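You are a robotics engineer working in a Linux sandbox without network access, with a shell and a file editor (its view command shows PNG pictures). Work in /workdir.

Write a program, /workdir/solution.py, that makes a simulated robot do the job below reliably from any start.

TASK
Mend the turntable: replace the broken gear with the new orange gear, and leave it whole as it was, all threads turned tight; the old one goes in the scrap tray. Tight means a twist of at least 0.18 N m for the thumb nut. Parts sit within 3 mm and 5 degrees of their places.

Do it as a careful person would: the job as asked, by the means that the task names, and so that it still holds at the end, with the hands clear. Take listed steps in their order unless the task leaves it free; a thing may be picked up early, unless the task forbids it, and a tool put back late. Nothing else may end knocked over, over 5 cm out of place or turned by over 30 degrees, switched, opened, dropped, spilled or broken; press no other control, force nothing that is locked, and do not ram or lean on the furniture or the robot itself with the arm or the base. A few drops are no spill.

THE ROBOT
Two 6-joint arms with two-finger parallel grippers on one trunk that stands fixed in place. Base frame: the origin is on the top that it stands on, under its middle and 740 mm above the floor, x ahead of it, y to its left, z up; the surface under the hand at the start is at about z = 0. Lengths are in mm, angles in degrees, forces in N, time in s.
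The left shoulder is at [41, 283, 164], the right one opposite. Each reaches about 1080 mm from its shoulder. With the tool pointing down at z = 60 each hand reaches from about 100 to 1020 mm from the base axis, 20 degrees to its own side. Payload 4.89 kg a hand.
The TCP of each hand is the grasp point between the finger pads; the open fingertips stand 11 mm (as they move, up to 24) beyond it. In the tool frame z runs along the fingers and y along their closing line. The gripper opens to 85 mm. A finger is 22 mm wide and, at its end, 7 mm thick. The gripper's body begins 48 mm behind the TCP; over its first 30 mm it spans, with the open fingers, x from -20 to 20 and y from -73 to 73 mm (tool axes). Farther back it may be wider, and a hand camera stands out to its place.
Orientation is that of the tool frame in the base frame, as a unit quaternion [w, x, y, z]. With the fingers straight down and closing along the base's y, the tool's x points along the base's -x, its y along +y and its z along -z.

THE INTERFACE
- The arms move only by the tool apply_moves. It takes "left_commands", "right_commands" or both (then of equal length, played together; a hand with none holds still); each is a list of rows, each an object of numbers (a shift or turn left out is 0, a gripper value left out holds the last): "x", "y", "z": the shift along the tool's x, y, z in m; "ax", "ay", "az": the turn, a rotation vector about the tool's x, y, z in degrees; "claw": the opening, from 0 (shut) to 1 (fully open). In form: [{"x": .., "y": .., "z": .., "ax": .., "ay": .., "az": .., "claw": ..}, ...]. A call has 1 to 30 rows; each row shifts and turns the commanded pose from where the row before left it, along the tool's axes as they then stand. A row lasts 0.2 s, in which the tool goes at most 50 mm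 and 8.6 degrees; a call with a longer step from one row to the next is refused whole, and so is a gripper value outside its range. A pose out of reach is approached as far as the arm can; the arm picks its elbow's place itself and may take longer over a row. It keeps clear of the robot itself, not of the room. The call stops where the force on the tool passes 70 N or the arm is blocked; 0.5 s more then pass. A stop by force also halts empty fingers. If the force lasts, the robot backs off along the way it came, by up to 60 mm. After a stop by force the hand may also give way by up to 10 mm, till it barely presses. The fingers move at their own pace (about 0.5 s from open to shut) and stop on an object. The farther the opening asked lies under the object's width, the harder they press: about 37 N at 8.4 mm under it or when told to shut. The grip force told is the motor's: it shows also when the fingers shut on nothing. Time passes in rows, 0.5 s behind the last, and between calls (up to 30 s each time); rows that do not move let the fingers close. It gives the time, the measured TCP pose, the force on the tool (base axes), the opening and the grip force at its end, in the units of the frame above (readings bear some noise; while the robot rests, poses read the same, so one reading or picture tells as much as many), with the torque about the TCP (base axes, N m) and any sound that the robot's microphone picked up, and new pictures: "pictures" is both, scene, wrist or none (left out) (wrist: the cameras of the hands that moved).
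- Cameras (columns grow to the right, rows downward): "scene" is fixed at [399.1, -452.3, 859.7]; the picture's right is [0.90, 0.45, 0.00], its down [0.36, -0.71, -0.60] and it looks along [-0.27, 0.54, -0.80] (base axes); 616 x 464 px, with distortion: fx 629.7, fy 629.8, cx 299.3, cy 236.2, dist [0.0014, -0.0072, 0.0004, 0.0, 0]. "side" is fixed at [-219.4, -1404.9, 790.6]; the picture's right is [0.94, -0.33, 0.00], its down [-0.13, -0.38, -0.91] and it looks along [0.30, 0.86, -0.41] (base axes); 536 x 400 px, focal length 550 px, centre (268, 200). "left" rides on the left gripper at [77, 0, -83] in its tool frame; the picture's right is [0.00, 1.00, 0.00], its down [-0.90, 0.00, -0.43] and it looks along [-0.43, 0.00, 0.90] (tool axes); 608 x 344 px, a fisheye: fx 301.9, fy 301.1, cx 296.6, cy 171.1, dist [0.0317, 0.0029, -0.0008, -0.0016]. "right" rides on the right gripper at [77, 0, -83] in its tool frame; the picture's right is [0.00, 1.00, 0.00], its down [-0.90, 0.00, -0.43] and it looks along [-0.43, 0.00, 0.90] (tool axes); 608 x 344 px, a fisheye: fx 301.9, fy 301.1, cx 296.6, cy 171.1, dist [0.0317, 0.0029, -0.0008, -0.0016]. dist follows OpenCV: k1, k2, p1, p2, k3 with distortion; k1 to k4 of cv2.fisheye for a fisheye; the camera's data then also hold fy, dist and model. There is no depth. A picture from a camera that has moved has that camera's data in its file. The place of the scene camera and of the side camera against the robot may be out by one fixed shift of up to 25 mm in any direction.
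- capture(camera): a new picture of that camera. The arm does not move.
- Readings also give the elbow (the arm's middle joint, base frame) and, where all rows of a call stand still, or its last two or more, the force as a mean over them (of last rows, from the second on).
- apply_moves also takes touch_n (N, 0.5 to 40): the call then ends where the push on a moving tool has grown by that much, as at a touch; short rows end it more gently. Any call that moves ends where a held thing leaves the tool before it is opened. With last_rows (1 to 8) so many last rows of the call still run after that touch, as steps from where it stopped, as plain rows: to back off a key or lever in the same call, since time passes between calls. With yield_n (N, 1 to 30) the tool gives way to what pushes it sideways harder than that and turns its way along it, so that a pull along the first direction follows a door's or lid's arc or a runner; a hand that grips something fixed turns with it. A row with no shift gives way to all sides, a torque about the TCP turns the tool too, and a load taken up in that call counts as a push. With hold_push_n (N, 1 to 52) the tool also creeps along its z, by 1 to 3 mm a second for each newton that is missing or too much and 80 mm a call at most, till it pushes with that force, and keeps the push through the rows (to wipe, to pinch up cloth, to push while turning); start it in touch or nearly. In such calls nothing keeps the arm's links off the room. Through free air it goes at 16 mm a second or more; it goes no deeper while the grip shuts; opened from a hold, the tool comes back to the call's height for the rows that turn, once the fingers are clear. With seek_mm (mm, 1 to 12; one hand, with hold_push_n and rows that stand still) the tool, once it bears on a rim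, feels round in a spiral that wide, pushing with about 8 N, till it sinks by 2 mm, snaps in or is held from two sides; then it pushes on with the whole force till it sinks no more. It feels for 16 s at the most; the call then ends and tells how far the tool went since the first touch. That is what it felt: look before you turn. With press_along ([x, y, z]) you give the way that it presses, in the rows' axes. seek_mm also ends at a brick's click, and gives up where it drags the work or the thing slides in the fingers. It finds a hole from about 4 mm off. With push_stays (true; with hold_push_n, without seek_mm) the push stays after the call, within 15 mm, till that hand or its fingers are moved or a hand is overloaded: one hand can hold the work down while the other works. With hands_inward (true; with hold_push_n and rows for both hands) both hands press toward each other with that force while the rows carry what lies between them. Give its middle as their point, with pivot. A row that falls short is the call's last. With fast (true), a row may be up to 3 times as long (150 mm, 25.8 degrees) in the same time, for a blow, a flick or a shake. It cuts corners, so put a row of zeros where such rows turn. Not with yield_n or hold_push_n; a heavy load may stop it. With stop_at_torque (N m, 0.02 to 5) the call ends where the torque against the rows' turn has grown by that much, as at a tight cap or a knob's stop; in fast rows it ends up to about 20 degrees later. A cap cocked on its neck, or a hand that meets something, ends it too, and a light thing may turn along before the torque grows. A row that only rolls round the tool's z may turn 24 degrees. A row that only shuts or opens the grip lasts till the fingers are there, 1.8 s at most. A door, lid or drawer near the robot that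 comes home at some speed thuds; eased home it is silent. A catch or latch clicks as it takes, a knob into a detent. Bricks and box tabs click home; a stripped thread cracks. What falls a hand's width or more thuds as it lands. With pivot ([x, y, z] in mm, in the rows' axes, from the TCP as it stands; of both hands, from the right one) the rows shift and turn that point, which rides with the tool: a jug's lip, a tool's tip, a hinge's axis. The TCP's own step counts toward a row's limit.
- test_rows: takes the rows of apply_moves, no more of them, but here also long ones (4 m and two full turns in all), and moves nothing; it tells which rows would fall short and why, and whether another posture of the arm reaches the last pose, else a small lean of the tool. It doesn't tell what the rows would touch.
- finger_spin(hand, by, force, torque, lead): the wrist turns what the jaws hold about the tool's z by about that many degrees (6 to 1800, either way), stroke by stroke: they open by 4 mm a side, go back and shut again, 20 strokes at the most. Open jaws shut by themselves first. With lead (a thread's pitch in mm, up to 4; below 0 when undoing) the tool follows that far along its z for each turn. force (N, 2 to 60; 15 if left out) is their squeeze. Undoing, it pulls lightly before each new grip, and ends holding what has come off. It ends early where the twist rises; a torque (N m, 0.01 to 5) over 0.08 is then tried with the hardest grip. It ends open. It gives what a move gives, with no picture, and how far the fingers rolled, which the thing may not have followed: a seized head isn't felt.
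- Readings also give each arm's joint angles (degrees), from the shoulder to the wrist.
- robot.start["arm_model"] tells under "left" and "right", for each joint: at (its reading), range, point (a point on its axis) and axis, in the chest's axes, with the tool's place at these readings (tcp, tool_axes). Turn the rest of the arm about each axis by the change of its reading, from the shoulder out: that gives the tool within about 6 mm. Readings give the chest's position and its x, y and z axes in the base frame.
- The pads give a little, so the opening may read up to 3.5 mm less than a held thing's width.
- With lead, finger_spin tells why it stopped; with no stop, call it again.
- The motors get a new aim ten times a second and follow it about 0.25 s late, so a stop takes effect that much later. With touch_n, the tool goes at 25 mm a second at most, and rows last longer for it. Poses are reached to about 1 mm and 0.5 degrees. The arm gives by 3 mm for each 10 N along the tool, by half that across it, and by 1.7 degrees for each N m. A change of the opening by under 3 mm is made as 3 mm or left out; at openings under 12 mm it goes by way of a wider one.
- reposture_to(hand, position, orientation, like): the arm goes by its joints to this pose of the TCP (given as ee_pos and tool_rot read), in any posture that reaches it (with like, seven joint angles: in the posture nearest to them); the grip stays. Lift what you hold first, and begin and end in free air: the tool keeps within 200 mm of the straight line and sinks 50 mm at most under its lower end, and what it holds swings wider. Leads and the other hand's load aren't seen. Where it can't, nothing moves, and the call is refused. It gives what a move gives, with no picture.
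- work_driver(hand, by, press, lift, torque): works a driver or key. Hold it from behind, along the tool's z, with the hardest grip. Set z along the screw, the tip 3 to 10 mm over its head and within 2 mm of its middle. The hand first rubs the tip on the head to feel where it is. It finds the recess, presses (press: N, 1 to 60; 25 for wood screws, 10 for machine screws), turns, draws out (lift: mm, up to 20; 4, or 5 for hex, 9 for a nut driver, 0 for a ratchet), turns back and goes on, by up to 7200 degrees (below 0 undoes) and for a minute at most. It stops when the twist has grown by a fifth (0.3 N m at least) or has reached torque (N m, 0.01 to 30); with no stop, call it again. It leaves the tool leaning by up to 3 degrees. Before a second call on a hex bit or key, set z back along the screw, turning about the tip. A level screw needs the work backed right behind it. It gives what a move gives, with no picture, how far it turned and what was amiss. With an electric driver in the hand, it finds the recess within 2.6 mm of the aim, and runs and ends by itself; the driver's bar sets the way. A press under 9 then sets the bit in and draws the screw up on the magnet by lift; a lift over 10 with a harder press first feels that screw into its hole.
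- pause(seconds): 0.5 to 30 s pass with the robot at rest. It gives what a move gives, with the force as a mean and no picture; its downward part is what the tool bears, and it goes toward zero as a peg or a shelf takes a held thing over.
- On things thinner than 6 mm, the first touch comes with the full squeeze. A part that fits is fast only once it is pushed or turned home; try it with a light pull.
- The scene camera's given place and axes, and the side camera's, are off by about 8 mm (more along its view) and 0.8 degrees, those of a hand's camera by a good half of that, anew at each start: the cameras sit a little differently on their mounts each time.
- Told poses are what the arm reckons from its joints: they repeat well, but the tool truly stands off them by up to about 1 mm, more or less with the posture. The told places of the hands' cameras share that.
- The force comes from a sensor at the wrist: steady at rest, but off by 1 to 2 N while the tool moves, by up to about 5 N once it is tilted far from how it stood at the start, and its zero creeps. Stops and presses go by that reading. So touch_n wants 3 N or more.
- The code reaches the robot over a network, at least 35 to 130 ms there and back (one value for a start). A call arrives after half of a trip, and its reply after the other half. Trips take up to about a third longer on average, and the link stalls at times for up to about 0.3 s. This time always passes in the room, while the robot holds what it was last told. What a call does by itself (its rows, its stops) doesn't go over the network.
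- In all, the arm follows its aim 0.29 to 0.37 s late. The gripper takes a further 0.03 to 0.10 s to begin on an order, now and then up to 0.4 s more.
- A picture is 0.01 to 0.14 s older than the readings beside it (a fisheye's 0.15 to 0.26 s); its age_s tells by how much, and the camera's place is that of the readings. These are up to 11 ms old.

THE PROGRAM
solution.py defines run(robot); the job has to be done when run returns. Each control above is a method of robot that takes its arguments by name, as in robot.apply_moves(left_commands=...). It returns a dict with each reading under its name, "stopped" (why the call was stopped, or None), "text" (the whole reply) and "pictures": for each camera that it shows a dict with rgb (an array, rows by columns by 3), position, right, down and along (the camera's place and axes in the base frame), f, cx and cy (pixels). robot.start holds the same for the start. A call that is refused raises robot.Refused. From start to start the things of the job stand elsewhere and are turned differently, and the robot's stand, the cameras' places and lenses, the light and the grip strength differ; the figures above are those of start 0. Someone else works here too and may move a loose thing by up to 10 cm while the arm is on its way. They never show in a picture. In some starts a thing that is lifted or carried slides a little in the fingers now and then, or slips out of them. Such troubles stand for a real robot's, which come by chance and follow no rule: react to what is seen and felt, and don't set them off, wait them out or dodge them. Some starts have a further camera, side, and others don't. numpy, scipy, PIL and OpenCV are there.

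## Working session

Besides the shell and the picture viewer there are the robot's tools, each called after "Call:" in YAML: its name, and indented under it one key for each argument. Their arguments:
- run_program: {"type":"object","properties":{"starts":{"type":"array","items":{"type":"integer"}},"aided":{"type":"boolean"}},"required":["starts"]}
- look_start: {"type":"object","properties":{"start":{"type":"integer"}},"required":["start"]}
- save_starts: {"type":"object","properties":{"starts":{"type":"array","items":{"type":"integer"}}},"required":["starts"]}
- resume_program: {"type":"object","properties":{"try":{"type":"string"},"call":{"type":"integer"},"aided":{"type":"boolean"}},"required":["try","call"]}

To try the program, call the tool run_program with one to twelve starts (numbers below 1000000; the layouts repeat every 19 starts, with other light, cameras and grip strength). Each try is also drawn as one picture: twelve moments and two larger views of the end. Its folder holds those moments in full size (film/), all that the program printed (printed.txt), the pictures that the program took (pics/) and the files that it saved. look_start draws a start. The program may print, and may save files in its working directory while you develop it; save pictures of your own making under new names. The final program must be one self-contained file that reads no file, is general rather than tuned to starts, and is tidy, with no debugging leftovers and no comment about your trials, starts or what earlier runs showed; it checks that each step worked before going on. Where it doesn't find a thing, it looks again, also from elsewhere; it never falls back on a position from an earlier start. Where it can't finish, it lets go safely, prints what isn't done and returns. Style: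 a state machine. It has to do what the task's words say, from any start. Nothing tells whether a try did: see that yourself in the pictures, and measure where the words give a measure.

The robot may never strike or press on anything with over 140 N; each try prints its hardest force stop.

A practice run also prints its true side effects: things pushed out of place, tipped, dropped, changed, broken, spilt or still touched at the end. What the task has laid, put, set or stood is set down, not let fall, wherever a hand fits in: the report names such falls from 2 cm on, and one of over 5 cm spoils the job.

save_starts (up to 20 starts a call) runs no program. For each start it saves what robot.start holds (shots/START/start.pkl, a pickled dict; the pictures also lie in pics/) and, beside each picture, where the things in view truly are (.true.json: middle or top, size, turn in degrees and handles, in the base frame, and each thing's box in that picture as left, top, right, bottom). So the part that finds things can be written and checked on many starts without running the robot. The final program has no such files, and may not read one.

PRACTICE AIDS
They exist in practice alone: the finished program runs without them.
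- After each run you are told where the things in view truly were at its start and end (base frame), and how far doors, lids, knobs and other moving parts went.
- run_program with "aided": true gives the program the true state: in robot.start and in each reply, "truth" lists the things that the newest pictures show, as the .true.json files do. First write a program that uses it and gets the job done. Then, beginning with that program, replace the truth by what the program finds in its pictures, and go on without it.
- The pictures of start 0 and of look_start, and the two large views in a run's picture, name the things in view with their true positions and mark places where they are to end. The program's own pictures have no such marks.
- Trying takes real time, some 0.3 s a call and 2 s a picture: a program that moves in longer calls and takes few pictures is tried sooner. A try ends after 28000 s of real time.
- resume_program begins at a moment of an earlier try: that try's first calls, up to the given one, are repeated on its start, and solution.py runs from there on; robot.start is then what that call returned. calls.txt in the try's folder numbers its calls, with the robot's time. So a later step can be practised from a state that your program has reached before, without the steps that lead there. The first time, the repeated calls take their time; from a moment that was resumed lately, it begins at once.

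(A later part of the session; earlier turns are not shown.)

```bash
cd /workdir/dev && cat p2_arm.py
```

```text
# ---------------------------------------------------------------- the arms

FINGERS_DOWN = np.diag([-1.0, 1.0, -1.0])
NO_LEAN = np.zeros(3)
WRIST_OFFSET, WRIST_TWIST = 133.0, 163.0
CAMERA_BACK = 77.0
OPEN = 85.0


class Stuck(Exception):
    """A step did not work; it may be tried again."""


class Arm:
    """One arm. Its aim is the pose that the robot was last told: a place, a yaw and a lean."""

    def __init__(self, robot, side):
        self.robot, self.side = robot, side
        self.outward = 1 if side == 'left' else -1
        self.base = np.array([60.0, 420.0 * self.outward, 0.0])
        self.mount = self.part = self.dropped = None
        self.read(robot.start)
        self.adopt()

    def read(self, reply):
        def value(name):
            return reply[f'{self.side}_{name}']

        w, x, y, z = value('tool_rot')
        self.tool = Pose(np.array(value('ee_pos'), float), Rotation.from_quat([x, y, z, w]).as_matrix())
        self.force = np.array(reply.get(f'{self.side}_mean force', value('ft_force')), float)
        self.twist = value('moment')[2]
        self.opening = value('grip_width')
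        joints = value('joint angles')
        rough = self.outward * (joints[6] - joints[0])
        self.true_yaw = rough + wrap(bearing(self.tool.R[:, 1]) - 90 - rough)

    def adopt(self):
        """Take the measured pose as the aim."""
        self.place, self.yaw = self.tool.p.copy(), self.true_yaw
        self.lean = Rotation.from_matrix(self.tool.R @ self.axes(self.yaw).T).as_rotvec(degrees=True)

    @staticmethod
    def axes(yaw, lean=NO_LEAN):
        return turn(lean) @ turn(UP * yaw) @ FINGERS_DOWN

    def plane(self, point):
        """The bearing of the arm's plane with the hand over this point; the wrist twists about it."""
        reach = max(apart(point, self.base), WRIST_OFFSET)
        return bearing(point - self.base) + self.outward * math.degrees(math.asin(WRIST_OFFSET / reach))

    def allowed(self, point, yaw, period=360.0, near=None):
        """Of the yaws that differ from this one by whole periods, the nearest that the wrist allows."""
        plane = self.plane(point)
        options = sorted(yaw + period * np.arange(-30, 31), key=lambda y: abs(y - (self.yaw if near is None else near)))
        return next((y for y in options if abs(y - plane) <= WRIST_TWIST + 5), plane + wrap(yaw - plane))

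    def within_reach(self, point):
        """The nearest point that is neither too close to the arm's base nor too far from it."""
        reach = apart(point, self.base)
        farthest = 100 + math.sqrt(790 ** 2 - (point[2] + 78) ** 2)
        return at_height(self.base + (point - self.base) * np.clip(reach, 280, farthest) / reach, point[2])

    def balls(self, point, yaw, opening):
        """The hand and the wrist as spheres: rows of x, y, z and radius."""
        tip, half = fingertip(opening), opening / 2
        hand = [(0, 0, -90, 42), (0, 0, -135, 45), (45, 0, -105, 20), (CAMERA_BACK, 0, -92, 28)]
        for s in (-1, 1):
            hand += [(-7, s * (half + 4), tip - 5, 5), (7, s * (half + 4), tip - 5, 5),
                     (0, s * (half + 8), tip - 24, 13), (0, s * (half + 18), tip - 48, 19), (0, s * 50, -65, 23)]
        hand = np.array(hand, float)
        hand[:, :3] = Pose(point, self.axes(yaw)).at(hand[:, :3])
        back, out = -heading(self.plane(point)), heading(self.plane(point) + 90 * self.outward)
        wrist = [(*(point + UP * 242 + back * b + out * o), 60)
                 for b, o in ((0, 0), (100, 0), (100, 75), (100, 140), (170, 130))]
        return np.vstack([hand, wrist])

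    def rows(self, path):
        rows, place, axes = [], self.place, self.axes(self.yaw, self.lean)
        for next_place, yaw, lean in path:
            shift = (next_place - place) @ axes / 1000
            rotvec = Rotation.from_matrix(axes.T @ self.axes(yaw, lean)).as_rotvec(degrees=True)
            rows.append(dict(zip(('x', 'y', 'z', 'ax', 'ay', 'az'), map(float, (*shift, *rotvec)))))
            place, axes = next_place, self.axes(yaw, lean)
        return rows

    def line(self, point, yaw, lean, step, swing=8.0):
        angle = abs(yaw - self.yaw) + np.linalg.norm(lean - self.lean)
        count = max(1, math.ceil(np.linalg.norm(point - self.place) / step), math.ceil(angle / swing))
        return [(self.place + (point - self.place) * t, self.yaw + (yaw - self.yaw) * t,
                 self.lean + (lean - self.lean) * t) for t in np.arange(1, count + 1) / count]

    def send(self, rows, **options):
        reply = self.robot.apply_moves(**{f'{self.side}_commands': rows}, **options)
        self.read(reply)
        return reply['stopped']

    def follow(self, path, opening=None, settle=0, **options):
        """Go along a path of (place, yaw, lean). Returns True if it was stopped on the way."""
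        path = path + path[-1:] * settle
        for first in range(0, len(path), 30):
            piece = path[first:first + 30]
            rows = self.rows(piece)
            if opening is not None:
                rows[0]['claw'] = opening / OPEN
            stopped = self.send(rows, **options)
            self.update_aim(piece, stopped, 'hold_push_n' in options)
            self.check_hold()
            if stopped:
                return True
        return False

    def update_aim(self, path, stopped, pushed):
        start = self.place
        self.place, self.yaw, self.lean = path[-1]
        way = self.place - start
        if stopped:
            self.yaw = self.true_yaw
            if np.linalg.norm(way) > 0.01:
                self.place = start + way * np.clip((self.tool.p - start) @ way / (way @ way), 0, 1)
        if pushed:
            self.place = at_height(self.place, self.tool.p[2] - 0.3 * self.force[2])
        if np.linalg.norm(self.tool.p - self.place) > 6 or abs(self.true_yaw - self.yaw) > 3:
            self.adopt()
        elif np.linalg.norm(self.force) < 2.5 and not stopped:
            self.place = self.place + min(0.35 + np.linalg.norm(way) / 250, 0.9) * (self.tool.p - self.place)
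            self.yaw += 0.3 * (self.true_yaw - self.yaw)

    def check_hold(self):
        if self.part is not None and self.opening < self.part.width - 9:
            self.dropped, self.part = self.part, None
            self.dropped.pose = self.tool.carry(self.dropped.held)
            raise Stuck(f'the {self.dropped.name} slipped from the fingers')

    def move(self, point, yaw=None, lean=NO_LEAN, step=45.0, **options):
        """Go in a straight line. Returns True if a touch that was asked for ended it early."""
        point, yaw = np.array(point, float), self.yaw if yaw is None else yaw
        stopped = self.follow(self.line(point, yaw, lean, step), **options)
        if 'touch_n' not in options and (stopped or np.linalg.norm(self.tool.p - point) > 6):
            raise Stuck(f'the {self.side} hand did not get to {np.round(point)}')
        return stopped

    def rise(self, z, **options):
        return self.move(at_height(self.place, z), lean=self.lean, **options)

    def roll(self, yaw, climb=0.0, swing=23.9, **options):
        """Turn about the tool's own axis. Returns True if it was stopped on the way."""
        return self.follow(self.line(self.place + UP * climb, yaw, self.lean, 45.0, swing), **options)

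    def hover(self, point, yaw, lean=NO_LEAN):
        """Go to a pose exactly. Very small steps are not followed, so each correction starts from above."""
        for _ in range(3):
            self.follow([(point + UP * 2, yaw, lean), (point, yaw, lean)], settle=2)
            if apart(self.tool.p, point) < 0.45 and abs(self.true_yaw - yaw) < 0.3:
                break

    def mean_twist(self, readings=4):
        twists = []
        for _ in range(readings):
            self.read(self.robot.pause(seconds=0.5))
            twists.append(self.twist)
        return np.mean(twists)

    def grip(self, opening, settle=0):
        self.follow([(self.place, self.yaw, self.lean)], opening, settle)

    def reaches(self, *poses):
        rows = self.rows(poses)
        return not any('short' in key for key in self.robot.test_rows(**{f'{self.side}_commands': rows}))

    def view(self):
        picture = self.robot.capture(camera=self.side)['pictures'][self.side]
        return View(picture, self.tool, self.opening, self.mount)


# ---------------------------------------------------------------- the table

class Table:
    """A plan of the table: where bare mat was seen, and where the leaflet stands."""

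    def __init__(self):
        self.grid = Grid((360, 0), (420, 700), 4.0)
        self.points = self.grid.points
        self.mat, self.paper = (np.zeros(self.points.shape[:2], bool) for _ in range(2))

    def note(self, view, housing):
        """Enter a picture. A steep view of a place replaces what was known of it."""
        eye = view.camera.p
        slant = np.linalg.norm(self.points[..., :2] - eye[:2], axis=-1) / eye[2]
        seen = view.shows(self.points) & (slant < 1.8)
        for z in (0, 50, 85, 120):
            crossing = housing.local(eye + (self.points - eye) * (1 - z / eye[2]))
            seen &= (np.abs(crossing[..., 0]) > 118) | (np.abs(crossing[..., 1]) > (60 if z < 60 else 78))
        rgb = view.colours(self.points)
        mat = ndimage.binary_closing(is_colour(rgb, 'mat'), np.ones((3, 3)))
        paper = ndimage.binary_opening(is_colour(rgb, 'paper') & seen, np.ones((4, 4)))
        self.mat = np.where(seen & (slant < 0.8), mat, self.mat | (seen & mat))
        self.paper = (self.paper | paper) & ~self.mat

    def disc(self, centre, radius):
        return np.linalg.norm(self.points[..., :2] - centre[:2], axis=-1) <= radius + 2

    def box(self, pose, half):
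        return np.all(np.abs(pose.local(self.points)[..., :2]) <= np.add(half, 2), axis=-1)

    def footprint(self, part, pose):
        return self.box(pose, BRIDGE_HALF) if part.name == 'bridge' else self.disc(pose.p, part.radius)

    def leaflet_heights(self):
        """The leaflet leans back: from its front edge it rises 2 mm for each mm."""
        heights, row = np.zeros(self.mat.shape), np.zeros(self.mat.shape[1])
        for i in np.nonzero(self.points[:, 0, 0] > 250)[0]:
            behind = ~self.mat[i] & (self.paper[i] | (row > 0))
            heights[i] = row = np.where(behind, np.clip(row + 2 * self.grid.cell, 15, 270), 0)
        return ndimage.maximum_filter1d(heights, 15, axis=1)

    def heights(self, housing, tray, parts):
        """How high things stand at each point of the plan."""
        shapes = [(self.disc(np.zeros(2), 75), 130), (self.disc(np.array([60, 420]), 78), 240)]
        if housing is not None:
            shapes += [(self.box(housing, PLATE_HALF), PLATE_Z), (self.box(housing, (70, 28)), TEETH_Z),
                       (self.box(housing, (97, 7)), STUD_Z), (self.disc(housing.at((SHAFT_U, 0, 0)), 10), SHAFT_Z)]
        if tray is not None:
            shapes.append((self.box(tray, (55, 45)), 22))
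        shapes += [(self.footprint(part, part.pose), part.pose.p[2] + part.height) for part in parts]
        return np.max([self.leaflet_heights(), *(mask * height for mask, height in shapes)], axis=0)

    def columns(self, heights, balls):
        """For the things near some spheres: their level distances from each sphere, and their heights."""
        low, high = balls[:, :2].min(0) - 120, balls[:, :2].max(0) + 120
        near = (heights > 0) & np.all((self.points[..., :2] > low) & (self.points[..., :2] < high), axis=-1)
        return np.linalg.norm(balls[:, None, :2] - self.points[near][:, :2], axis=-1), heights[near]

    def clearance(self, heights, balls):
        level, tops = self.columns(heights, balls)
        return np.min(np.hypot(level, np.maximum(balls[:, 2:3] - tops, 0)) - balls[:, 3:], initial=100.0)

    def lift_needed(self, heights, balls, margin):
        """How far the spheres must rise to clear everything by this margin."""
        level, tops = self.columns(heights, balls)
        room = (balls[:, 3:] + margin) ** 2 - level ** 2
        return np.max(np.where(room > 0, tops + np.sqrt(np.abs(room)) - balls[:, 2:3], 0), initial=0.0)
```

```bash
cd /workdir/dev && cat p3_job.py
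```

```text
# ---------------------------------------------------------------- the job

SURVEY_Z, LOOK_Z, CARRY_GAP = 380.0, 160.0, 32.0
SURVEY_STATIONS = (((230, -20), 0), ((230, 230), 0), ((330, -260), 0), ((400, 100), 0), ((250, 200), 150),
                   ((300, -150), 150), ((330, 230), 60))
SEATED_WITHIN = 1.5
TIGHTEN_TO = 0.3
TRIES = 6


class Job:
    """The state machine. Each state does one step, checks it and names the next state."""

    def __init__(self, robot):
        self.right, self.left = Arm(robot, 'right'), Arm(robot, 'left')
        self.table = Table()
        self.housing = self.tray = None
        self.platter, self.bridge = make_platter(), make_bridge()
        self.near_nut, self.far_nut = make_nut('near nut', -STUD_U), make_nut('far nut', STUD_U)
        self.old_gear, self.new_gear = make_gear('broken gear', 'grey'), make_gear('new gear', 'orange')
        self.parts = [self.platter, self.near_nut, self.far_nut, self.bridge, self.old_gear, self.new_gear]
        self.platter_yaw = self.hex_yaw = 0.0

    def states(self):
        """Each state's name, with what it does and the state that follows it."""
        steps = [
            ('find the turntable', self.find_turntable),
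            ('map the table', self.map_table),
            ('take off the platter', self.take_off_platter),
            ('take off the near nut', lambda: self.take_off(self.near_nut)),
            ('take off the far nut', lambda: self.take_off(self.far_nut)),
            ('take off the bridge', lambda: self.take_off(self.bridge)),
            ('scrap the broken gear', self.scrap_old_gear),
            ('fit the new gear', self.fit_new_gear),
            ('fit the bridge', self.fit_bridge),
            ('start the far nut', lambda: self.start_nut(self.far_nut)),
            ('tighten the far nut', lambda: self.tighten_nut(self.far_nut)),
            ('start the near nut', lambda: self.start_nut(self.near_nut)),
            ('tighten the near nut', lambda: self.tighten_nut(self.near_nut)),
            ('fit the platter', self.fit_platter),
        ]
        following = [name for name, _ in steps[1:]] + ['done']
        return {name: (step, after) for (name, step), after in zip(steps, following)}

    def run(self, state='find the turntable'):
        states, setbacks = self.states(), 0
        while state != 'done' and setbacks < TRIES:
            step, after = states[state]
            try:
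                self.put_in_order()
                self.enter(state)
                step()
                state, setbacks = after, 0
            except Stuck as trouble:
                setbacks += 1
                print(f'{state}: {trouble}')
        if state != 'done':
            print('not done from:', state)
        else:
            self.right.rise(300, opening=OPEN)

    def put_in_order(self):
        """After a setback: free the hand, and lay aside what it holds or has dropped."""
        arm = self.right
        if arm.part is not None:
            self.withdraw()
            self.set_down(arm, self.free_place(arm.part))
        elif arm.place[2] < LOOK_Z - 5 and arm.opening < 70:
            arm.grip(max(arm.opening + 14, 40.0))
            arm.rise(LOOK_Z)
        if arm.dropped is not None:
            self.recover(arm.dropped)
            arm.dropped = None

    def recover(self, part):
        part.pose = Pose.level(at_height(part.pose.p, 0), part.pose.yaw)
        self.locate(self.right, part)

    def enter(self, state):
        pass

    # ---- getting about

    def heights(self, *ignored):
        lying = [p for p in self.parts if p.pose is not None and p not in (self.right.part, self.left.part, *ignored)]
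        return self.table.heights(self.housing, self.tray, lying)

    def floors(self, arm, way, opening):
        """The lowest heights at which the hand and its load clear everything along a level way."""
        heights, floors = self.heights(), []
        for place, yaw, _ in way:
            balls = arm.balls(at_height(place, 0), yaw, opening)
            if arm.part is not None:
                balls = np.vstack([balls, self.load_balls(arm.part, Pose(at_height(place, 0), arm.axes(yaw)))])
            floors.append(max(self.table.lift_needed(heights, balls, 10.0), CARRY_GAP - min(balls[:, 2] - balls[:, 3])))
        return np.minimum(floors, SURVEY_Z)

    def travel(self, arm, point, yaw, **options):
        """With an empty hand, go up as far as the way needs, across, and down to the point."""
        way = arm.line(point, yaw, NO_LEAN, 20.0, 15.0)
        z = max(point[2], *self.floors(arm, way, max(arm.opening, options['opening'])))
        if z > arm.place[2] + 1:
            arm.rise(z)
        z = max(z, arm.place[2])
        if z > point[2] + 1:
            arm.move(at_height(point, z), yaw, opening=options['opening'])
        arm.move(point, yaw, **options)

    def carry(self, arm, point, yaw, lean, settle=0):
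        """Carry a part to a point, all the way no higher than need be."""
        way = [(arm.place, arm.yaw, arm.lean)] + arm.line(at_height(point, arm.place[2]), yaw, lean, 25.0)
        floors = ndimage.maximum_filter1d(self.floors(arm, way, arm.opening), 3)
        floors[0], floors[-1] = max(floors[0], arm.place[2]), max(floors[-1], point[2])
        steps = np.arange(len(way))
        levels = np.max(floors - 35.0 * np.abs(steps[:, None] - steps), axis=1)
        if levels[0] > arm.place[2] + 1:
            arm.rise(levels[0])
        if arm.follow([(at_height(place, z), yaw, lean) for (place, yaw, lean), z in zip(way[1:], levels[1:])]):
            raise Stuck(f'the {arm.part.name} met something on its way')
        arm.move(point, yaw, lean, settle=settle)

    @staticmethod
    def load_balls(part, tool):
        """Small spheres along the underside of a held part."""
        rim = np.vstack([part.outline[::4, :3] * [1, 1, 0], circle(min(part.radius, part.width), 0, count=12)[:, :3]])
        return np.column_stack([tool.carry(part.held).at(rim + UP * 4), np.full(len(rim), 4.0)])

    def look(self, arm, point, yaw):
        point = arm.within_reach(np.array(point, float))
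        self.travel(arm, point, arm.allowed(point, yaw, near=yaw), opening=OPEN, settle=3)
        return arm.view()

    def look_at(self, arm, target, yaw, z=LOOK_Z):
        """Look at a place from nearly straight above."""
        return self.look(arm, at_height(target + heading(yaw) * 40, z), yaw)

    def survey(self, station):
        view = self.look(self.right, at_height(station[0], SURVEY_Z), station[1])
        if self.housing is not None:
            self.table.note(view, self.housing)
        return view

    def swing_left_arm(self, plane):
        """Swing the left arm about its base, high over the table."""
        arm = self.left
        arm.rise(420)
        start, reach = bearing(arm.place - arm.base), apart(arm.place, arm.base)
        twist = arm.yaw - arm.plane(arm.place)
        path = []
        for t in np.arange(1, 31) / 30:
            place = arm.base + heading(start + (plane - start) * t) * (reach + (400 - reach) * t) + UP * 420
            path.append((place, arm.plane(place) + twist * (1 - t), NO_LEAN))
        if np.abs(np.diff([arm.yaw] + [yaw for _, yaw, _ in path])).max() > 8.5:
            arm.move(arm.place, arm.plane(arm.place))
            return self.swing_left_arm(plane)
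        if arm.follow(path):
            raise Stuck('the left arm was stopped')

    # ---- finding things

    def seat(self, part, yaw=0.0):
        return self.housing.carry(Pose.level(part.seat, yaw))

    def is_seated(self, part):
        return part.pose is not None and apart(part.pose.p, self.seat(part).p) < 3 and part.pose.p[2] > PLATE_Z - 3

    def measure_housing(self):
        """Fit the top plate's outline in two pictures from opposite sides. Returns the pictures."""
        arm, housing = self.right, self.housing
        across = arm.allowed(housing.p, housing.yaw - 90, 180, near=0)
        views = [self.look_at(arm, housing.p, yaw, 172.0)
                 for yaw in sorted((across, across + 180), key=lambda yaw: abs(yaw - arm.yaw))]
        for span, turns, cell in ((4, np.arange(-2, 2.5), 1.0), (20, np.arange(-12, 12.5), 1.5)):
            start = sweep(views[0], PLATE_OUTLINE, housing, span, turns, cell)
            pose, share = fit_outline(views, PLATE_OUTLINE, start, LEVEL, UP)
            if share > 0.5:
                for part in filter(self.is_seated, self.parts):
                    part.pose = pose.carry(housing.relative(part.pose))
                self.housing = pose
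                return views
        raise Stuck('the housing is not where it was')

    def measure_hex(self, views):
        """The pose of the hexagon on top of the teal gear's shaft."""
        start = self.housing.carry(Pose.level((SHAFT_U, 0, SHAFT_Z)))
        start = sweep(views[0], HEX_OUTLINE, start, 1.5, np.arange(-30, 30, 5), 0.5)
        pose, share = fit_outline(views, HEX_OUTLINE, start, LEVEL, UP, (1.2, 0.8))
        if share < 0.4:
            raise Stuck('the top of the shaft does not show')
        return pose

    def search(self, spot, last, name):
        """Look over the whole table for a thing; of several, take the one nearest to its last place."""
        stations = sorted(SURVEY_STATIONS, key=lambda s: 0 if last is None else apart(s[0], last.p))
        for station in stations:
            view = self.survey(station)
            found = spot(view, view.tool.p[:2], 520)
            if found:
                return min(found, key=lambda pose: 0 if last is None else apart(pose.p, last.p))
        raise Stuck(f'the {name} was not found')

    def spotter(self, part):
        """A function that lists the places in a picture where this part may lie."""
        others = [p.pose for p in self.parts if p is not part and p.pose is not None and p.colour == part.colour]

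        def spot(view, middle, span):
            return [pose for pose in spot_part(view, part, middle, span)
                    if all(apart(pose.p, other.p) > 20 for other in others)
                    and np.any(np.abs(self.housing.local(pose.p)[:2]) > PLATE_HALF)]
        return spot

    def locate(self, arm, part):
        """Find a part on the table exactly, from close above. Returns the yaw to grip it with."""
        spot = self.spotter(part)
        for _ in range(6):
            if part.pose is None:
                part.pose = self.search(spot, None, part.name)
            last = part.pose
            yaw = self.grip_yaw(arm, part)[0]
            view = self.look_at(arm, last.p, yaw - 90 if part is self.bridge else yaw)
            found = spot(view, last.p[:2], 200)
            if not found:
                part.pose = self.search(spot, last, part.name)
                continue
            pose, share = refine_part(view, part, min(found, key=lambda pose: apart(pose.p, last.p)))
            if part is self.platter:
                pose = Pose.level(pose.p, last.yaw + wrap(pose.yaw - last.yaw, 30))
            elif part is self.new_gear:
                pose = Pose.level(pose.p, tooth_phase(view, pose.p + UP * 9, GEAR_TEETH, (19, 22), 'orange')[0])
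            part.pose = pose
            if apart(pose.p, last.p) < 15 and share > 0.45:
                return self.grip_yaw(arm, part)[0]
        raise Stuck(f'the {part.name} does not lie as it should')

    def locate_tray(self):
        for _ in range(4):
            if self.tray is None:
                self.tray = self.search(spot_tray, None, 'scrap tray')
            last = self.tray
            view = self.look_at(self.right, last.p, bearing(last.p - self.right.base) + 180 *
                                (apart(last.p, self.right.base) < 260), 220.0)
            found = spot_tray(view, last.p[:2], 220)
            if found:
                start = sweep(view, TRAY_OUTLINE, found[0], 6, np.arange(-4, 4.5, 2), 1.5)
                self.tray = fit_outline([view], TRAY_OUTLINE, start, LEVEL, UP)[0]
                return
            self.tray = self.search(spot_tray, last, 'scrap tray')
        raise Stuck('the scrap tray was not found')

    # ---- gripping, carrying and setting down

    @staticmethod
    def grip_point(part, pose):
        return pose.p + UP * (part.tip + fingertip(part.width))

    def grip_yaw(self, arm, part):
        """The yaw that leaves the hand most room at a part, and that room."""
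        point, heights = self.grip_point(part, part.pose), self.heights(part)
        liked = arm.allowed(point, self.housing.yaw, 180, near=arm.plane(point))
        if part is self.bridge:
            yaws = [arm.allowed(point, part.pose.yaw + liked - self.housing.yaw, near=liked)]
        else:
            yaws = [y for y in liked + np.arange(-180, 181, 15) if abs(y - arm.plane(point)) < WRIST_TWIST]
        rooms = [self.table.clearance(heights, arm.balls(point, yaw, part.width + 20)) for yaw in yaws]
        return max(zip(yaws, rooms), key=lambda option: min(option[1], 20) - 0.02 * abs(option[0] - liked))

    def close_on(self, arm, part, yaw):
        """Come down over a part and shut the fingers on it."""
        point = self.grip_point(part, part.pose)
        above = point + UP * (part.height - part.tip + 12)
        self.travel(arm, above, yaw, opening=part.width + 20)
        arm.hover(above, yaw)
        if arm.move(point, touch_n=6):
            raise Stuck(f'the fingers met something beside the {part.name}')
        arm.grip(0, settle=2)
        if abs(arm.opening - part.width + 1) > 3.5:
            raise Stuck(f'the fingers missed the {part.name}')
        self.hold(arm, part)

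    @staticmethod
    def hold(arm, part):
        held = arm.tool.relative(part.pose)
        part.held, arm.part = Pose(held.p * [1, 0, 1], held.R), part

    def gauge(self, arm):
        """See how the held part sits in the fingers."""
        part, view, tool = arm.part, arm.view(), arm.tool
        pose = tool.carry(part.held)
        if part is self.platter:
            pose, count = fit_dots(view, pose, LEVEL, UP)
            share = count / 12
        else:
            pose, share = fit_outline([view], part.outline, pose, LEVEL, UP if part is self.bridge else ())
        if share < 0.4:
            raise Stuck(f'the {part.name} has shifted in the fingers')
        part.held = tool.relative(pose)

    def tool_pose(self, arm, pose):
        """The place, yaw and lean of the tool that put the held part at this pose."""
        held = arm.part.held
        axes = pose.R @ held.R.T
        place, yaw = pose.p - axes @ held.p, bearing(axes[:, 1]) - 90
        lean = Rotation.from_matrix(axes @ arm.axes(yaw).T).as_rotvec(degrees=True)
        return place, arm.allowed(place, yaw), lean if np.linalg.norm(lean) > 1.0 else NO_LEAN

    def let_go(self, arm):
        """Open the fingers and draw them up, clear of the part."""
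        part, arm.part = arm.part, None
        part.pose = arm.tool.carry(part.held)
        arm.grip(part.width + 14)
        arm.rise(arm.place[2] + part.height + 10)

    def set_down(self, arm, pose):
        part = arm.part
        place, yaw, lean = self.tool_pose(arm, pose)
        self.carry(arm, place + UP * 25, yaw, lean)
        arm.move(place - UP * 12, lean=lean, touch_n=3.5)
        foot = arm.tool.carry(part.held).p[2]
        if foot > pose.p[2] + 10:
            raise Stuck(f'the {part.name} met something on its way down')
        self.let_go(arm)
        part.pose = Pose.level(at_height(part.pose.p, pose.p[2]), part.pose.yaw)

    def free_place(self, part):
        """A pose on bare mat near the turntable, with room for the part and for the hand."""
        table, arm, heights = self.table, self.right, self.heights()
        room = ndimage.distance_transform_edt(table.mat & (heights == 0)) * table.grid.cell
        for thing, radius in ((self.new_gear.pose, 50), (self.tray, 85)):
            if thing is not None:
                room = np.minimum(room, np.linalg.norm(table.points - thing.p * [1, 1, 0], axis=-1) - radius)
        points = table.points[::3, ::3].reshape(-1, 3)
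        points = np.array([p for p in points if 310 < apart(p, arm.base) < 740])
        points = points[np.argsort(np.linalg.norm(points - self.housing.p, axis=1))]
        spine, girth = (np.linspace(-90, 90, 9), 22) if part is self.bridge else ([0], part.radius)
        for margin in (38, 25, 12):
            options = []
            for swing in ((0, -30, 30, -60, -90) if part is self.bridge else (0,)):
                along = np.outer(spine, heading(self.housing.yaw + swing))
                fits = table.grid.read(room, points[:, None] + along).min(1) > girth + margin
                options += [(rank + 3 * abs(swing), swing, points[rank]) for rank in np.nonzero(fits)[0][:150]]
            for _, swing, point in sorted(options, key=lambda option: option[0]):
                yaw = arm.allowed(point, self.housing.yaw + swing, 180, near=arm.plane(point))
                pose = Pose.level(point, self.housing.yaw + swing)
                if table.clearance(heights, arm.balls(self.grip_point(part, pose), yaw, part.width + 20)) > 15:
                    return pose
        raise Stuck(f'there is no room for the {part.name}')

    def parking_place(self, part):
        """A free place that a fresh picture shows to be free."""
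        place = self.free_place(part)
        for _ in range(4):
            self.table.note(self.look_at(self.right, place.p, 0.0, 240.0), self.housing)
            place, last = self.free_place(part), place
            if apart(place.p, last.p) < 40:
                break
        return place

    def along_bridge(self):
        return self.right.allowed(self.housing.p, self.housing.yaw, 180, near=self.right.plane(self.housing.p))

    def withdraw(self):
        """Draw the held part straight up, off whatever it sits on in the turntable."""
        arm, part = self.right, self.right.part
        foot = arm.tool.carry(part.held).p
        if apart(foot, self.seat(part).p) > 10:
            return
        free = {self.platter: SHAFT_Z, self.bridge: SHAFT_Z, self.old_gear: PIN_Z, self.new_gear: PIN_Z}
        top = arm.place[2] + free.get(part, STUD_Z) + 6 - foot[2]
        for _ in range(5):
            if top < arm.place[2] + 1 or not arm.rise(top, step=5.0, touch_n=10):
                return
            arm.move(at_height(arm.tool.p, arm.place[2] - 2))
        self.let_go(arm)
        raise Stuck(f'the {part.name} does not come off')

    def lift_out(self, part):
        if part in (self.near_nut, self.far_nut):
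            self.unscrew(part)
        else:
            self.close_on(self.right, part, self.along_bridge())
        self.withdraw()

    def fetch(self, arm, part):
        self.close_on(arm, part, self.locate(arm, part))
        arm.rise(arm.place[2] + CARRY_GAP, step=16.0)

    # ---- putting in

    def insert(self, seat, entry, wiggle):
        """Lower the held part onto its seat; what it goes over begins at the entry height."""
        arm, part = self.right, self.right.part

        def short():
            return arm.tool.carry(part.held).p[2] - seat.p[2]

        above = UP * (entry - seat.p[2] + 5)
        place, yaw, lean = self.tool_pose(arm, seat)
        self.carry(arm, place + above, yaw, lean, settle=3)
        self.gauge(arm)
        place, yaw, lean = self.tool_pose(arm, seat)
        arm.hover(place + above, yaw, lean)
        for attempt in range(6):
            arm.rise(place[2] - 4, step=4.0, touch_n=6)
            if short() < SEATED_WITHIN:
                return
            if attempt % 2 == 0:
                arm.follow([(arm.place, arm.yaw, arm.lean)] * 3, hold_push_n=9, seek_mm=1.5 + attempt / 2)
                arm.adopt()
            else:
                swings = wiggle * np.sin(np.arange(1, 17) * math.pi / 8)
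                arm.follow([(arm.place, arm.yaw + swing, arm.lean) for swing in swings], hold_push_n=6)
            if short() < SEATED_WITHIN:
                return
        raise Stuck(f'the {part.name} does not go home')

    def seen_height(self, views, part):
        """How far above its seat a part is seen, or None if it doesn't show there."""
        seat = self.seat(part)
        fits = [fit_outline(views, part.outline, Pose(seat.p + UP * z, seat.R), UP) for z in (0, 3, 6, 12)]
        pose, share = max(fits, key=lambda fit: fit[1])
        return pose.p[2] - seat.p[2] if share > 0.33 else None

    # ---- the nuts

    def stroke_ends(self):
        plane = self.right.plane(self.right.place)
        return plane - WRIST_TWIST, plane + WRIST_TWIST

    def regrip(self, nut, yaw):
        """Let go of a nut on its stud, turn back and take it again."""
        arm = self.right
        arm.part, axis = None, self.seat(nut).p
        arm.move(at_height(axis, arm.tool.p[2]), opening=nut.width + 9)
        arm.roll(yaw)
        arm.grip(0, settle=1)

    def unscrew(self, nut):
        arm = self.right
        self.close_on(arm, nut, arm.plane(nut.pose.p) - WRIST_TWIST)
        first, last = self.stroke_ends()
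        climb = THREAD_PITCH * (last - first) / 360
        for stroke in range(14):
            arm.part = None
            arm.roll(last, climb)
            z = arm.tool.p[2]
            if stroke >= 4 and not arm.rise(z + 5, step=2.0, touch_n=4):
                arm.part = nut
                arm.roll(self.along_bridge())
                return
            self.regrip(nut, first)
        raise Stuck(f'the {nut.name} does not come off')

    def start_nut(self, nut):
        arm = self.right
        self.measure_housing()
        self.fetch(arm, nut)
        seat = self.seat(nut)
        yaw = arm.plane(seat.p) + WRIST_TWIST
        start = Pose.level(seat.p + UP * 6.5, arm.tool.carry(nut.held).yaw + yaw - arm.true_yaw)
        arm.roll(arm.plane(arm.place) + 120)
        self.insert(start, STUD_Z, 5.0)
        arm.roll(self.stroke_ends()[0], -THREAD_PITCH, stop_at_torque=0.12, settle=2)
        self.let_go(arm)

    def tighten_nut(self, nut):
        arm = self.right
        views = self.measure_housing()
        height = self.seen_height(views, nut)
        if height is None:
            raise Stuck(f'the {nut.name} is not on its stud')
        nut.pose = Pose(self.seat(nut).p + UP * height, self.housing.R)
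        slack = arm.mean_twist()
        self.close_on(arm, nut, arm.plane(nut.pose.p) + WRIST_TWIST)
        last, first = self.stroke_ends()
        arm.part = None
        for _ in range(12):
            swing = 23.9 if arm.tool.p[2] - self.grip_point(nut, self.seat(nut))[2] > 2.0 else 11.0
            if arm.roll(last, -THREAD_PITCH * (first - last) / 360, swing, stop_at_torque=0.08):
                while arm.yaw - 4 > last and not (arm.twist - slack > TIGHTEN_TO - 0.06
                                                  and arm.mean_twist() - slack > TIGHTEN_TO):
                    arm.roll(arm.yaw - 4, swing=2.0, settle=2)
                if arm.yaw - 4 > last:
                    break
            self.regrip(nut, first)
        arm.part = nut
        self.let_go(arm)
        nut.pose = self.seat(nut)
        height = self.seen_height(self.measure_housing(), nut)
        if height is None or height > SEATED_WITHIN:
            raise Stuck(f'the {nut.name} is not down')

    # ---- the states

    def find_turntable(self):
        """Find the platter, calibrate the right hand's camera on its dots and see how the turntable stands."""
        arm, z = self.right, self.platter.seat[2]
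        arm.rise(400, opening=OPEN)
        self.swing_left_arm(130)
        first = None
        for station in SURVEY_STATIONS:
            first = self.survey(station)
            rough = spot_platter(first, z)
            if rough is not None:
                break
        else:
            raise Stuck('the turntable was not found')
        views = [first] + [self.look(arm, at_height(rough.p + [x, y, 0], height), yaw) for x, y, height, yaw in (
            (0, 0, 190, -80), (20, -70, 175, 0), (20, 70, 175, 0), (50, 0, 175, 90), (-50, -20, 260, 90),
            (0, 0, 175, 180))]
        result = calibrate(views, z)
        if result is None:
            raise Stuck('the camera could not be calibrated on the platter')
        arm.mount, platter = result
        ring = Grid(platter.p[:2], 150, 2.0).at(86.0)
        blue = [ring[is_colour(view.colours(ring), 'blue') & view.shows(ring)] for view in views[1:]]
        blue = np.concatenate(blue) - platter.p
        blue = blue[np.abs(np.hypot(blue[:, 0], blue[:, 1]) - 100) < 18]
        if len(blue) < 100:
            raise Stuck('the bridge does not show')
        yaw = bearing(-np.median(blue, axis=0))
        self.housing = Pose.level(at_height(platter.p - heading(yaw) * SHAFT_U, 0), yaw)
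        for part in self.parts[:5]:
            part.pose = self.seat(part)
        self.platter.pose = platter

    def map_table(self):
        for station in SURVEY_STATIONS[:4]:
            view = self.survey(station)
            middle = view.tool.p[:2]
            self.tray = self.tray or next(iter(spot_tray(view, middle, 520)), None)
            gears = self.spotter(self.new_gear)(view, middle, 520)
            self.new_gear.pose = self.new_gear.pose or next(iter(gears), None)

    def take_off_platter(self):
        arm, platter = self.right, self.platter
        if self.is_seated(platter):
            place = self.parking_place(platter)
            pose = spot_platter(self.look(arm, at_height(platter.pose.p, 180), self.along_bridge()), platter.seat[2])
            if pose is None:
                raise Stuck('the platter is not on the turntable')
            platter.pose = Pose.level(pose.p, platter.pose.yaw + wrap(pose.yaw - platter.pose.yaw, 30))
            self.platter_yaw = platter.pose.yaw
            self.lift_out(platter)
            self.set_down(arm, Pose.level(place.p, platter.pose.yaw))
        self.hex_yaw = self.measure_hex(self.measure_housing()).yaw

    def take_off(self, part):
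        if not self.is_seated(part):
            return
        place = self.parking_place(part)
        self.measure_housing()
        self.lift_out(part)
        if part is not self.bridge:
            place = Pose.level(place.p, self.right.tool.carry(part.held).yaw)
        self.set_down(self.right, place)

    def scrap_old_gear(self):
        arm, gear = self.right, self.old_gear
        self.locate_tray()
        if self.is_seated(gear):
            self.measure_housing()
            self.lift_out(gear)
        else:
            self.fetch(arm, gear)
        outward = heading(bearing(self.tray.p - arm.base))
        self.set_down(arm, Pose.level(self.tray.p + outward * 5 + UP * 4, gear.pose.yaw))
        self.locate_tray()

    def fit_new_gear(self):
        arm, gear = self.right, self.new_gear
        self.measure_housing()
        housing = self.housing
        view = self.look_at(arm, housing.at((PIN_U, 0, 0)) + heading(housing.yaw - 90) * 25, housing.yaw - 90, 150.0)
        offsets = []
        for u, teeth, radii, colour, facing in ((PINION_U, PINION_TEETH, (13, 15.5), 'brass', 0),
                                                (SHAFT_U, TEAL_TEETH, (23.7, 26), 'teal', 180)):
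            tooth, clarity = tooth_phase(view, housing.at((u, 0, TEETH_Z)), teeth, radii, colour)
            if clarity > 0.2:
                gap = wrap(tooth + 180 / teeth - housing.yaw - facing, 360 / teeth)
                offsets.append(np.exp(-1j * math.radians(gap * teeth)))
        mesh = math.degrees(np.angle(sum(offsets))) / GEAR_TEETH
        self.fetch(arm, gear)
        in_line = arm.tool.carry(gear.held).yaw + self.along_bridge() - arm.true_yaw
        seat = self.seat(gear, mesh)
        self.insert(Pose.level(seat.p, in_line + wrap(seat.yaw - in_line, 360 / GEAR_TEETH)), PIN_Z, 13.0)
        self.let_go(arm)
        self.check_seated(gear)

    def check_seated(self, part):
        height = self.seen_height(self.measure_housing(), part)
        if height is None or abs(height) > SEATED_WITHIN + 0.5:
            raise Stuck(f'the {part.name} is not in its seat')
        part.pose = self.seat(part)

    def fit_bridge(self):
        self.fetch(self.right, self.bridge)
        self.insert(self.seat(self.bridge), SHAFT_Z, 1.0)
        self.let_go(self.right)
        self.check_seated(self.bridge)

    def fit_platter(self):
        arm, platter = self.right, self.platter
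        hexagon = self.measure_hex(self.measure_housing())
        self.fetch(arm, platter)
        yaw = self.platter_yaw + wrap(hexagon.yaw - self.hex_yaw, 60)
        self.insert(Pose.level(at_height(hexagon.p, platter.seat[2]), yaw), SHAFT_Z, 8.0)
        self.let_go(arm)
        view = self.look(arm, at_height(hexagon.p, 180), arm.yaw)
        pose, count = fit_dots(view, platter.pose, np.eye(3), np.eye(3))
        if count < 12 or np.linalg.norm(pose.p - self.seat(platter).p) > 2.5 or pose.tilt > 3:
            raise Stuck('the platter is not in its seat')
        platter.pose = pose


def run(robot):
    Job(robot).run()
```

```bash
cd /workdir/dev && cat hooks.py build.py rv.py inh.py mont.py x1.py
```

```text
# ======== dev hooks
import pickle as _pk, builtins as _bi, traceback as _tb, functools as _ft, time as _tm, base64 as _b64, zlib as _zl
def log(*a):
    with open('log.txt','a') as f: _bi.print(*a,file=f)
def print(*a):
    log('PRINT',*a); _bi.print(*a)
def _f(x):
    if isinstance(x,Pose): return 'P(%.1f,%.1f,%.1f y%.1f t%.1f)'%(*x.p,x.yaw,x.tilt)
    if isinstance(x,Part): return x.name
    if isinstance(x,Arm): return x.side
    if isinstance(x,View): return 'V%s'%getattr(x,'n','')
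    if isinstance(x,(float,np.floating)): return '%.2f'%x
    if isinstance(x,np.ndarray): return '('+','.join('%.2f'%v for v in x)+')' if x.ndim==1 and len(x)<8 else 'arr'
    if isinstance(x,(list,tuple)): return '['+' '.join(_f(v) for v in x[:8])+']'
    if callable(x): return 'fn'
    return str(x)[:40]
class Spy:
    def __init__(s,robot): s.r=robot; s.start=robot.start; s.Refused=robot.Refused; s.n=CALL0; s.truth=None; s.t=0; s.arms={}
    def __getattr__(s,name):
        fn=getattr(s.r,name)
        def call(**k):
            r=fn(**k); s.n+=1
            if name=='capture':
                s.truth=r.get('truth'); s.campos=r['pictures'][k['camera']]['position']; return r
            if name=='test_rows': log('  test',r['text'][:200]); return r
            h='left' if 'left_commands' in k or k.get('hand')=='left' else 'right'; s.t=r['time']
            o={a:b for a,b in k.items() if 'commands' not in a}
            ex={a:b for a,b in r.items() if not a.startswith(('left','right','chest','stopped')) and a not in ('text','time','truth','pictures','head pan, tilt')}
            w,x,y,z=r[h+'_tool_rot']; R=Rotation.from_quat([x,y,z,w]).as_matrix(); q=r[h+'_joint angles']
            f=r.get(h+'_mean force',r[h+'_ft_force'])
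            log('  #%d %.1f %s n%d'%(s.n,r['time'],h[0],len(k.get(h+'_commands',[]))),*r[h+'_ee_pos'],'y%.1f'%(bearing(R[:,1])-90),'f %.1f %.1f %.1f'%tuple(f),'mz',r[h+'_moment'][2],'w',r[h+'_grip_width'],'g%.0f'%r[h+'_grasp_force'],o or '',ex or '',('STOP '+r['stopped'].split('): ')[-1][:(22 if 'changed by as much' in r['stopped'] else 300)]) if r['stopped'] else '')
            a=s.arms.get(h)
            if a is not None and a.part is not None and r.get('truth'):
                p=np.array(r[h+'_ee_pos']); c=[t for t in r['truth'] if 'centre' in t and t['name']==TRUE[a.part.name]]
                if c:
                    t=min(c,key=lambda t:np.linalg.norm(np.array(t['centre'])-p))
                    log('     inhand',a.part.name,_f((np.array(t['centre'])-p)@R),'dyaw %.0f'%wrap(t['yaw']-bearing(R[:,1])+90),'tilt',t['tilt'])
            return r
        return call
TRUE={'platter':'dotted platter','bridge':'blue bridge','near nut':'thumb nut','far nut':'thumb nut','broken gear':'broken gear','new gear':'orange gear'}
def _trace(owner,name,args=True):
    fn=owner[name] if isinstance(owner,dict) else getattr(owner,name)
    def g(*a,**k):
        r=fn(*a,**k); log(' ',name,*([_f(x) for x in a if not isinstance(x,Job)] if args else []),'=>',_f(r)); return r
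    if isinstance(owner,dict): owner[name]=g
    else: setattr(owner,name,g)
for _n in ('fit_outline','fit_dots','tooth_phase','calibrate','spot_tray','spot_part'): _trace(globals(),_n)
for _n in ('grip_yaw','free_place','seen_height','measure_hex','tool_pose'): _trace(Job,_n)
_view=Arm.view
def _v(self):
    v=_view(self); v.n=self.robot.n; self.robot.arms[self.side]=self
    with open('views.pkl','ab') as f: _pk.dump((v.n,self.side,self.robot.campos,v.tool.p,v.tool.R,v.opening,self.mount,self.part and (self.part.name,self.part.held.p,self.part.held.R),self.robot.truth),f)
    if self.robot.truth and self.part is not None:
        for t in self.robot.truth:
            if 'centre' in t and np.linalg.norm(np.array(t['centre'])-v.tool.p)<45 and t['name']!='turntable housing': log('  truth',t['name'],t['centre'],t['yaw'],t['tilt'])
    return v
Arm.view=_v
def _plain(x):
    if isinstance(x,Pose): return ('Pose',x.p,x.R)
    return x
def _back(x): return Pose(x[1],x[2]) if isinstance(x,tuple) and len(x)==3 and isinstance(x[0],str) and x[0]=='Pose' else x
def _enter(self,state):
    sp=self.right.robot; log('STATE',state,'call',sp.n,'t',sp.t,'housing',_f(self.housing),'cpu %.0f'%_tm.process_time())
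    if sp.truth: log('  truth',[(t['name'],t['centre'],t['yaw'],t['tilt']) for t in sp.truth if 'centre' in t and t['name'] not in ('leaflet','filament spool','stepper motor')])
    d=dict(state=state,job={k:_plain(v) for k,v in vars(self).items() if not isinstance(v,(Arm,Part,Table,list,dict,set))},
           parts=[{k:_plain(v) for k,v in vars(p).items() if k not in ('outline','seat','tip','width')} for p in self.parts],table=(self.table.mat,self.table.paper),
           arms=[(a.mount,a.place,a.yaw,a.lean,a.part and self.parts.index(a.part)+1) for a in (self.right,self.left)])
    with open('state_%03d.pkl'%sp.n,'wb') as f: _pk.dump(d,f)
Job.enter=_enter
_rec=Job.recover
def _recover(self,part):
    arm=self.right; log('DROP',part.name,_f(part.pose),'call',arm.robot.n); c=part.pose.p; part.pose=Pose.level(at_height(c,40),part.pose.yaw)
    for yaw in (0,90,180): v=self.look_at(arm,c,yaw,230.)
    log('DROPPED',[(t['name'],t['centre'],t['yaw'],t['tilt']) for t in (arm.robot.truth or []) if 'centre' in t and t['name']==TRUE[part.name]])
    _rec(self,part)
Job.recover=_recover
def run(robot):
    sp=Spy(robot); job=Job(sp)
    try:
        if RESUME:
            d=_pk.loads(_zl.decompress(_b64.b64decode(RESUME)))
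            for k,v in d['job'].items(): setattr(job,k,_back(v))
            for p,s in zip(job.parts,d['parts']):
                for k,v in s.items(): setattr(p,k,_back(v))
            job.table.mat,job.table.paper=d['table']
            for a,s in zip((job.right,job.left),d['arms']): a.mount,a.place,a.yaw,a.lean=s[:4]; a.part=job.parts[s[4]-1] if s[4] else None
            EXTRA(job) if 'EXTRA' in globals() else job.run(d['state'])
        else: EXTRA(job) if 'EXTRA' in globals() else job.run()
    except Exception:
        log(_tb.format_exc()); _bi.print(_tb.format_exc()[-600:])
#!/usr/bin/env python3
"""build.py [final] | [-r state.pkl] [-x extra.py]"""
import sys,base64,zlib,re,ast
D='/workdir/dev/'
src=''.join(open(D+f).read() for f in ('p1_vision.py','p2_arm.py','p3_job.py'))
a=sys.argv[1:]
if a!=['final']:
    res,call='',0
    if '-r' in a:
        f=a[a.index('-r')+1]; res=base64.b64encode(zlib.compress(open(f,'rb').read())).decode(); call=int(re.findall(r'state_(\d+)',f)[0])
    src+='\nRESUME=%r\nCALL0=%d\n'%(res,call)+open(D+'hooks.py').read()
    if '-x' in a: src+=open(a[a.index('-x')+1]).read()
ast.parse(src); open('/workdir/solution.py','w').write(src); print('built',len(src.splitlines()))
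import json,glob,sys,time,pickle,os,re
exec(open('/workdir/dev/p1_vision.py').read()+open('/workdir/dev/p2_arm.py').read()+open('/workdir/dev/p3_job.py').read())
from mont import mont
def records(run):
    out=[]
    with open(f'/workdir/runs/{run}/views.pkl','rb') as f:
        while True:
            try: out.append(pickle.load(f))
            except EOFError: return out
def runviews(run,only=None):
    recs=records(run); vs={}
    files=[(f,json.load(open(f))) for f in sorted(glob.glob(f'/workdir/runs/{run}/pics/*.json')) if ('right' in f or 'left' in f) and 'true' not in f]
    k=0
    for r in recs:
        n,side,told,p,R,w,mount,held,truth=r[:9]
        while k<len(files) and not np.allclose(files[k][1]['position'],told,atol=0.06): k+=1
        if k==len(files): break
        f,d=files[k]; k+=1
        if only and n not in only: continue
        d=dict(d); d['rgb']=cv2.imread(f[:-5]+'.png')[:,:,::-1].copy()
        if mount is not None and np.linalg.norm(mount[:3])<40: mount=None
        v=View(d,Pose(p,R),w,mount); v.n,v.truth,v.held,v.file=n,truth,held,f[:-5]+'.png'
        vs[n]=v
    return vs
def overlay(v,items=(),scale=2):
    im=cv2.resize(v.rgb[:,:,::-1].clip(0,255).astype(np.uint8),None,fx=scale,fy=scale,interpolation=cv2.INTER_CUBIC)
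    for outline,pose in items:
        P=pose.at(outline[:,:3])
        for q,s in zip(v.project(P),v.shows(P)): cv2.circle(im,tuple(int(x) for x in (q+.5)*scale),1,(0,0,255) if s else (255,0,255),-1)
    return im
def tr(v,name): return [t for t in v.truth if t['name']==name and 'centre' in t]
import sys,re,numpy as np
for f in sys.argv[1:]:
    prev=None; out=[]
    for l in open(f):
        if l.startswith('  #'): call=l.split()[0]
        m=re.match(r'\s+inhand (.*) \((.*)\) dyaw (\S+) tilt (\S+)',l)
        if l.startswith('STATE'): prev=None
        if m:
            v=np.array(eval(m[2])); 
            if prev is not None and (np.linalg.norm(v-prev[0])>1.8 or abs(float(m[4])-prev[1])>1.5): out.append(f'{call} {m[1]} {np.round(v-prev[0],1)} tilt {prev[1]}->{m[4]}')
            prev=(v,float(m[4]))
    print(f.split('/')[-2],*out[:12],sep='\n    ')
import sys,cv2,numpy as np,glob
def mont(files,out,cols=2,scale=1.5,crop=None):
    ims=[]
    for f in files:
        im=cv2.imread(f)
        if crop: im=im[crop[1]:crop[3],crop[0]:crop[2]]
        im=cv2.resize(im,None,fx=scale,fy=scale,interpolation=cv2.INTER_CUBIC)
        cv2.putText(im,f.split('/')[-1][:-4],(4,14),0,0.5,(0,255,255),1)
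        ims.append(im)
    h=max(i.shape[0] for i in ims);w=max(i.shape[1] for i in ims)
    ims=[cv2.copyMakeBorder(i,0,h-i.shape[0],0,w-i.shape[1],0) for i in ims]
    while len(ims)%cols: ims.append(np.zeros_like(ims[0]))
    cv2.imwrite(out,np.vstack([np.hstack(ims[i:i+cols]) for i in range(0,len(ims),cols)]))
if __name__=='__main__':
    import argparse
    p=argparse.ArgumentParser();p.add_argument('files',nargs='+');p.add_argument('-c',type=int,default=2);p.add_argument('-s',type=float,default=1.5);p.add_argument('-o',default='/workdir/pics/v.png');p.add_argument('--crop',type=int,nargs=4)
    a=p.parse_args();mont(a.files,a.o,a.c,a.s,a.crop)

def EXTRA(job):
    arm, nut = job.right, job.near_nut
    sp = arm.robot
    def truth():
        arm.view()
        log('   T', [(t['name'][:6], t['centre'], t['yaw']) for t in sp.truth if t['name'] in ('thumb nut', 'turntable housing')])
    job.measure_housing()
    nut.pose = job.seat(nut)
    job.close_on(arm, nut, arm.plane(nut.pose.p) - 100)
    arm.part = None
    r = sp.apply_moves(right_commands=[{}]*6); log({k: v for k, v in r.items() if k not in ('truth', 'pictures')})
    truth()
    for i in range(10):
        arm.roll(arm.yaw - 3, swing=3, settle=3)
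        if i % 2: truth()
        if arm.twist > 0.3: break
    truth()
    for i in range(22):
        arm.roll(arm.yaw + 3, swing=3, settle=3)
        if i % 2: truth()
    truth()
    first, last = job.stroke_ends()
    for y in (1, 2, 3):
        job.regrip(nut, first)
        t = sp.t
        for k in range(4):
            arm.roll(first + (last - first) * (k + 1) / 4, yield_n=y)
            log('   tilt', _f(Rotation.from_matrix(arm.tool.R @ arm.axes(arm.true_yaw).T).as_rotvec(degrees=True)))
            arm.adopt()
        truth()
        arm.lean = NO_LEAN
    job.regrip(nut, first)
    arm.roll(last, yield_n=2)
    log('   tilt', _f(Rotation.from_matrix(arm.tool.R @ arm.axes(arm.true_yaw).T).as_rotvec(degrees=True)))
    truth()
```

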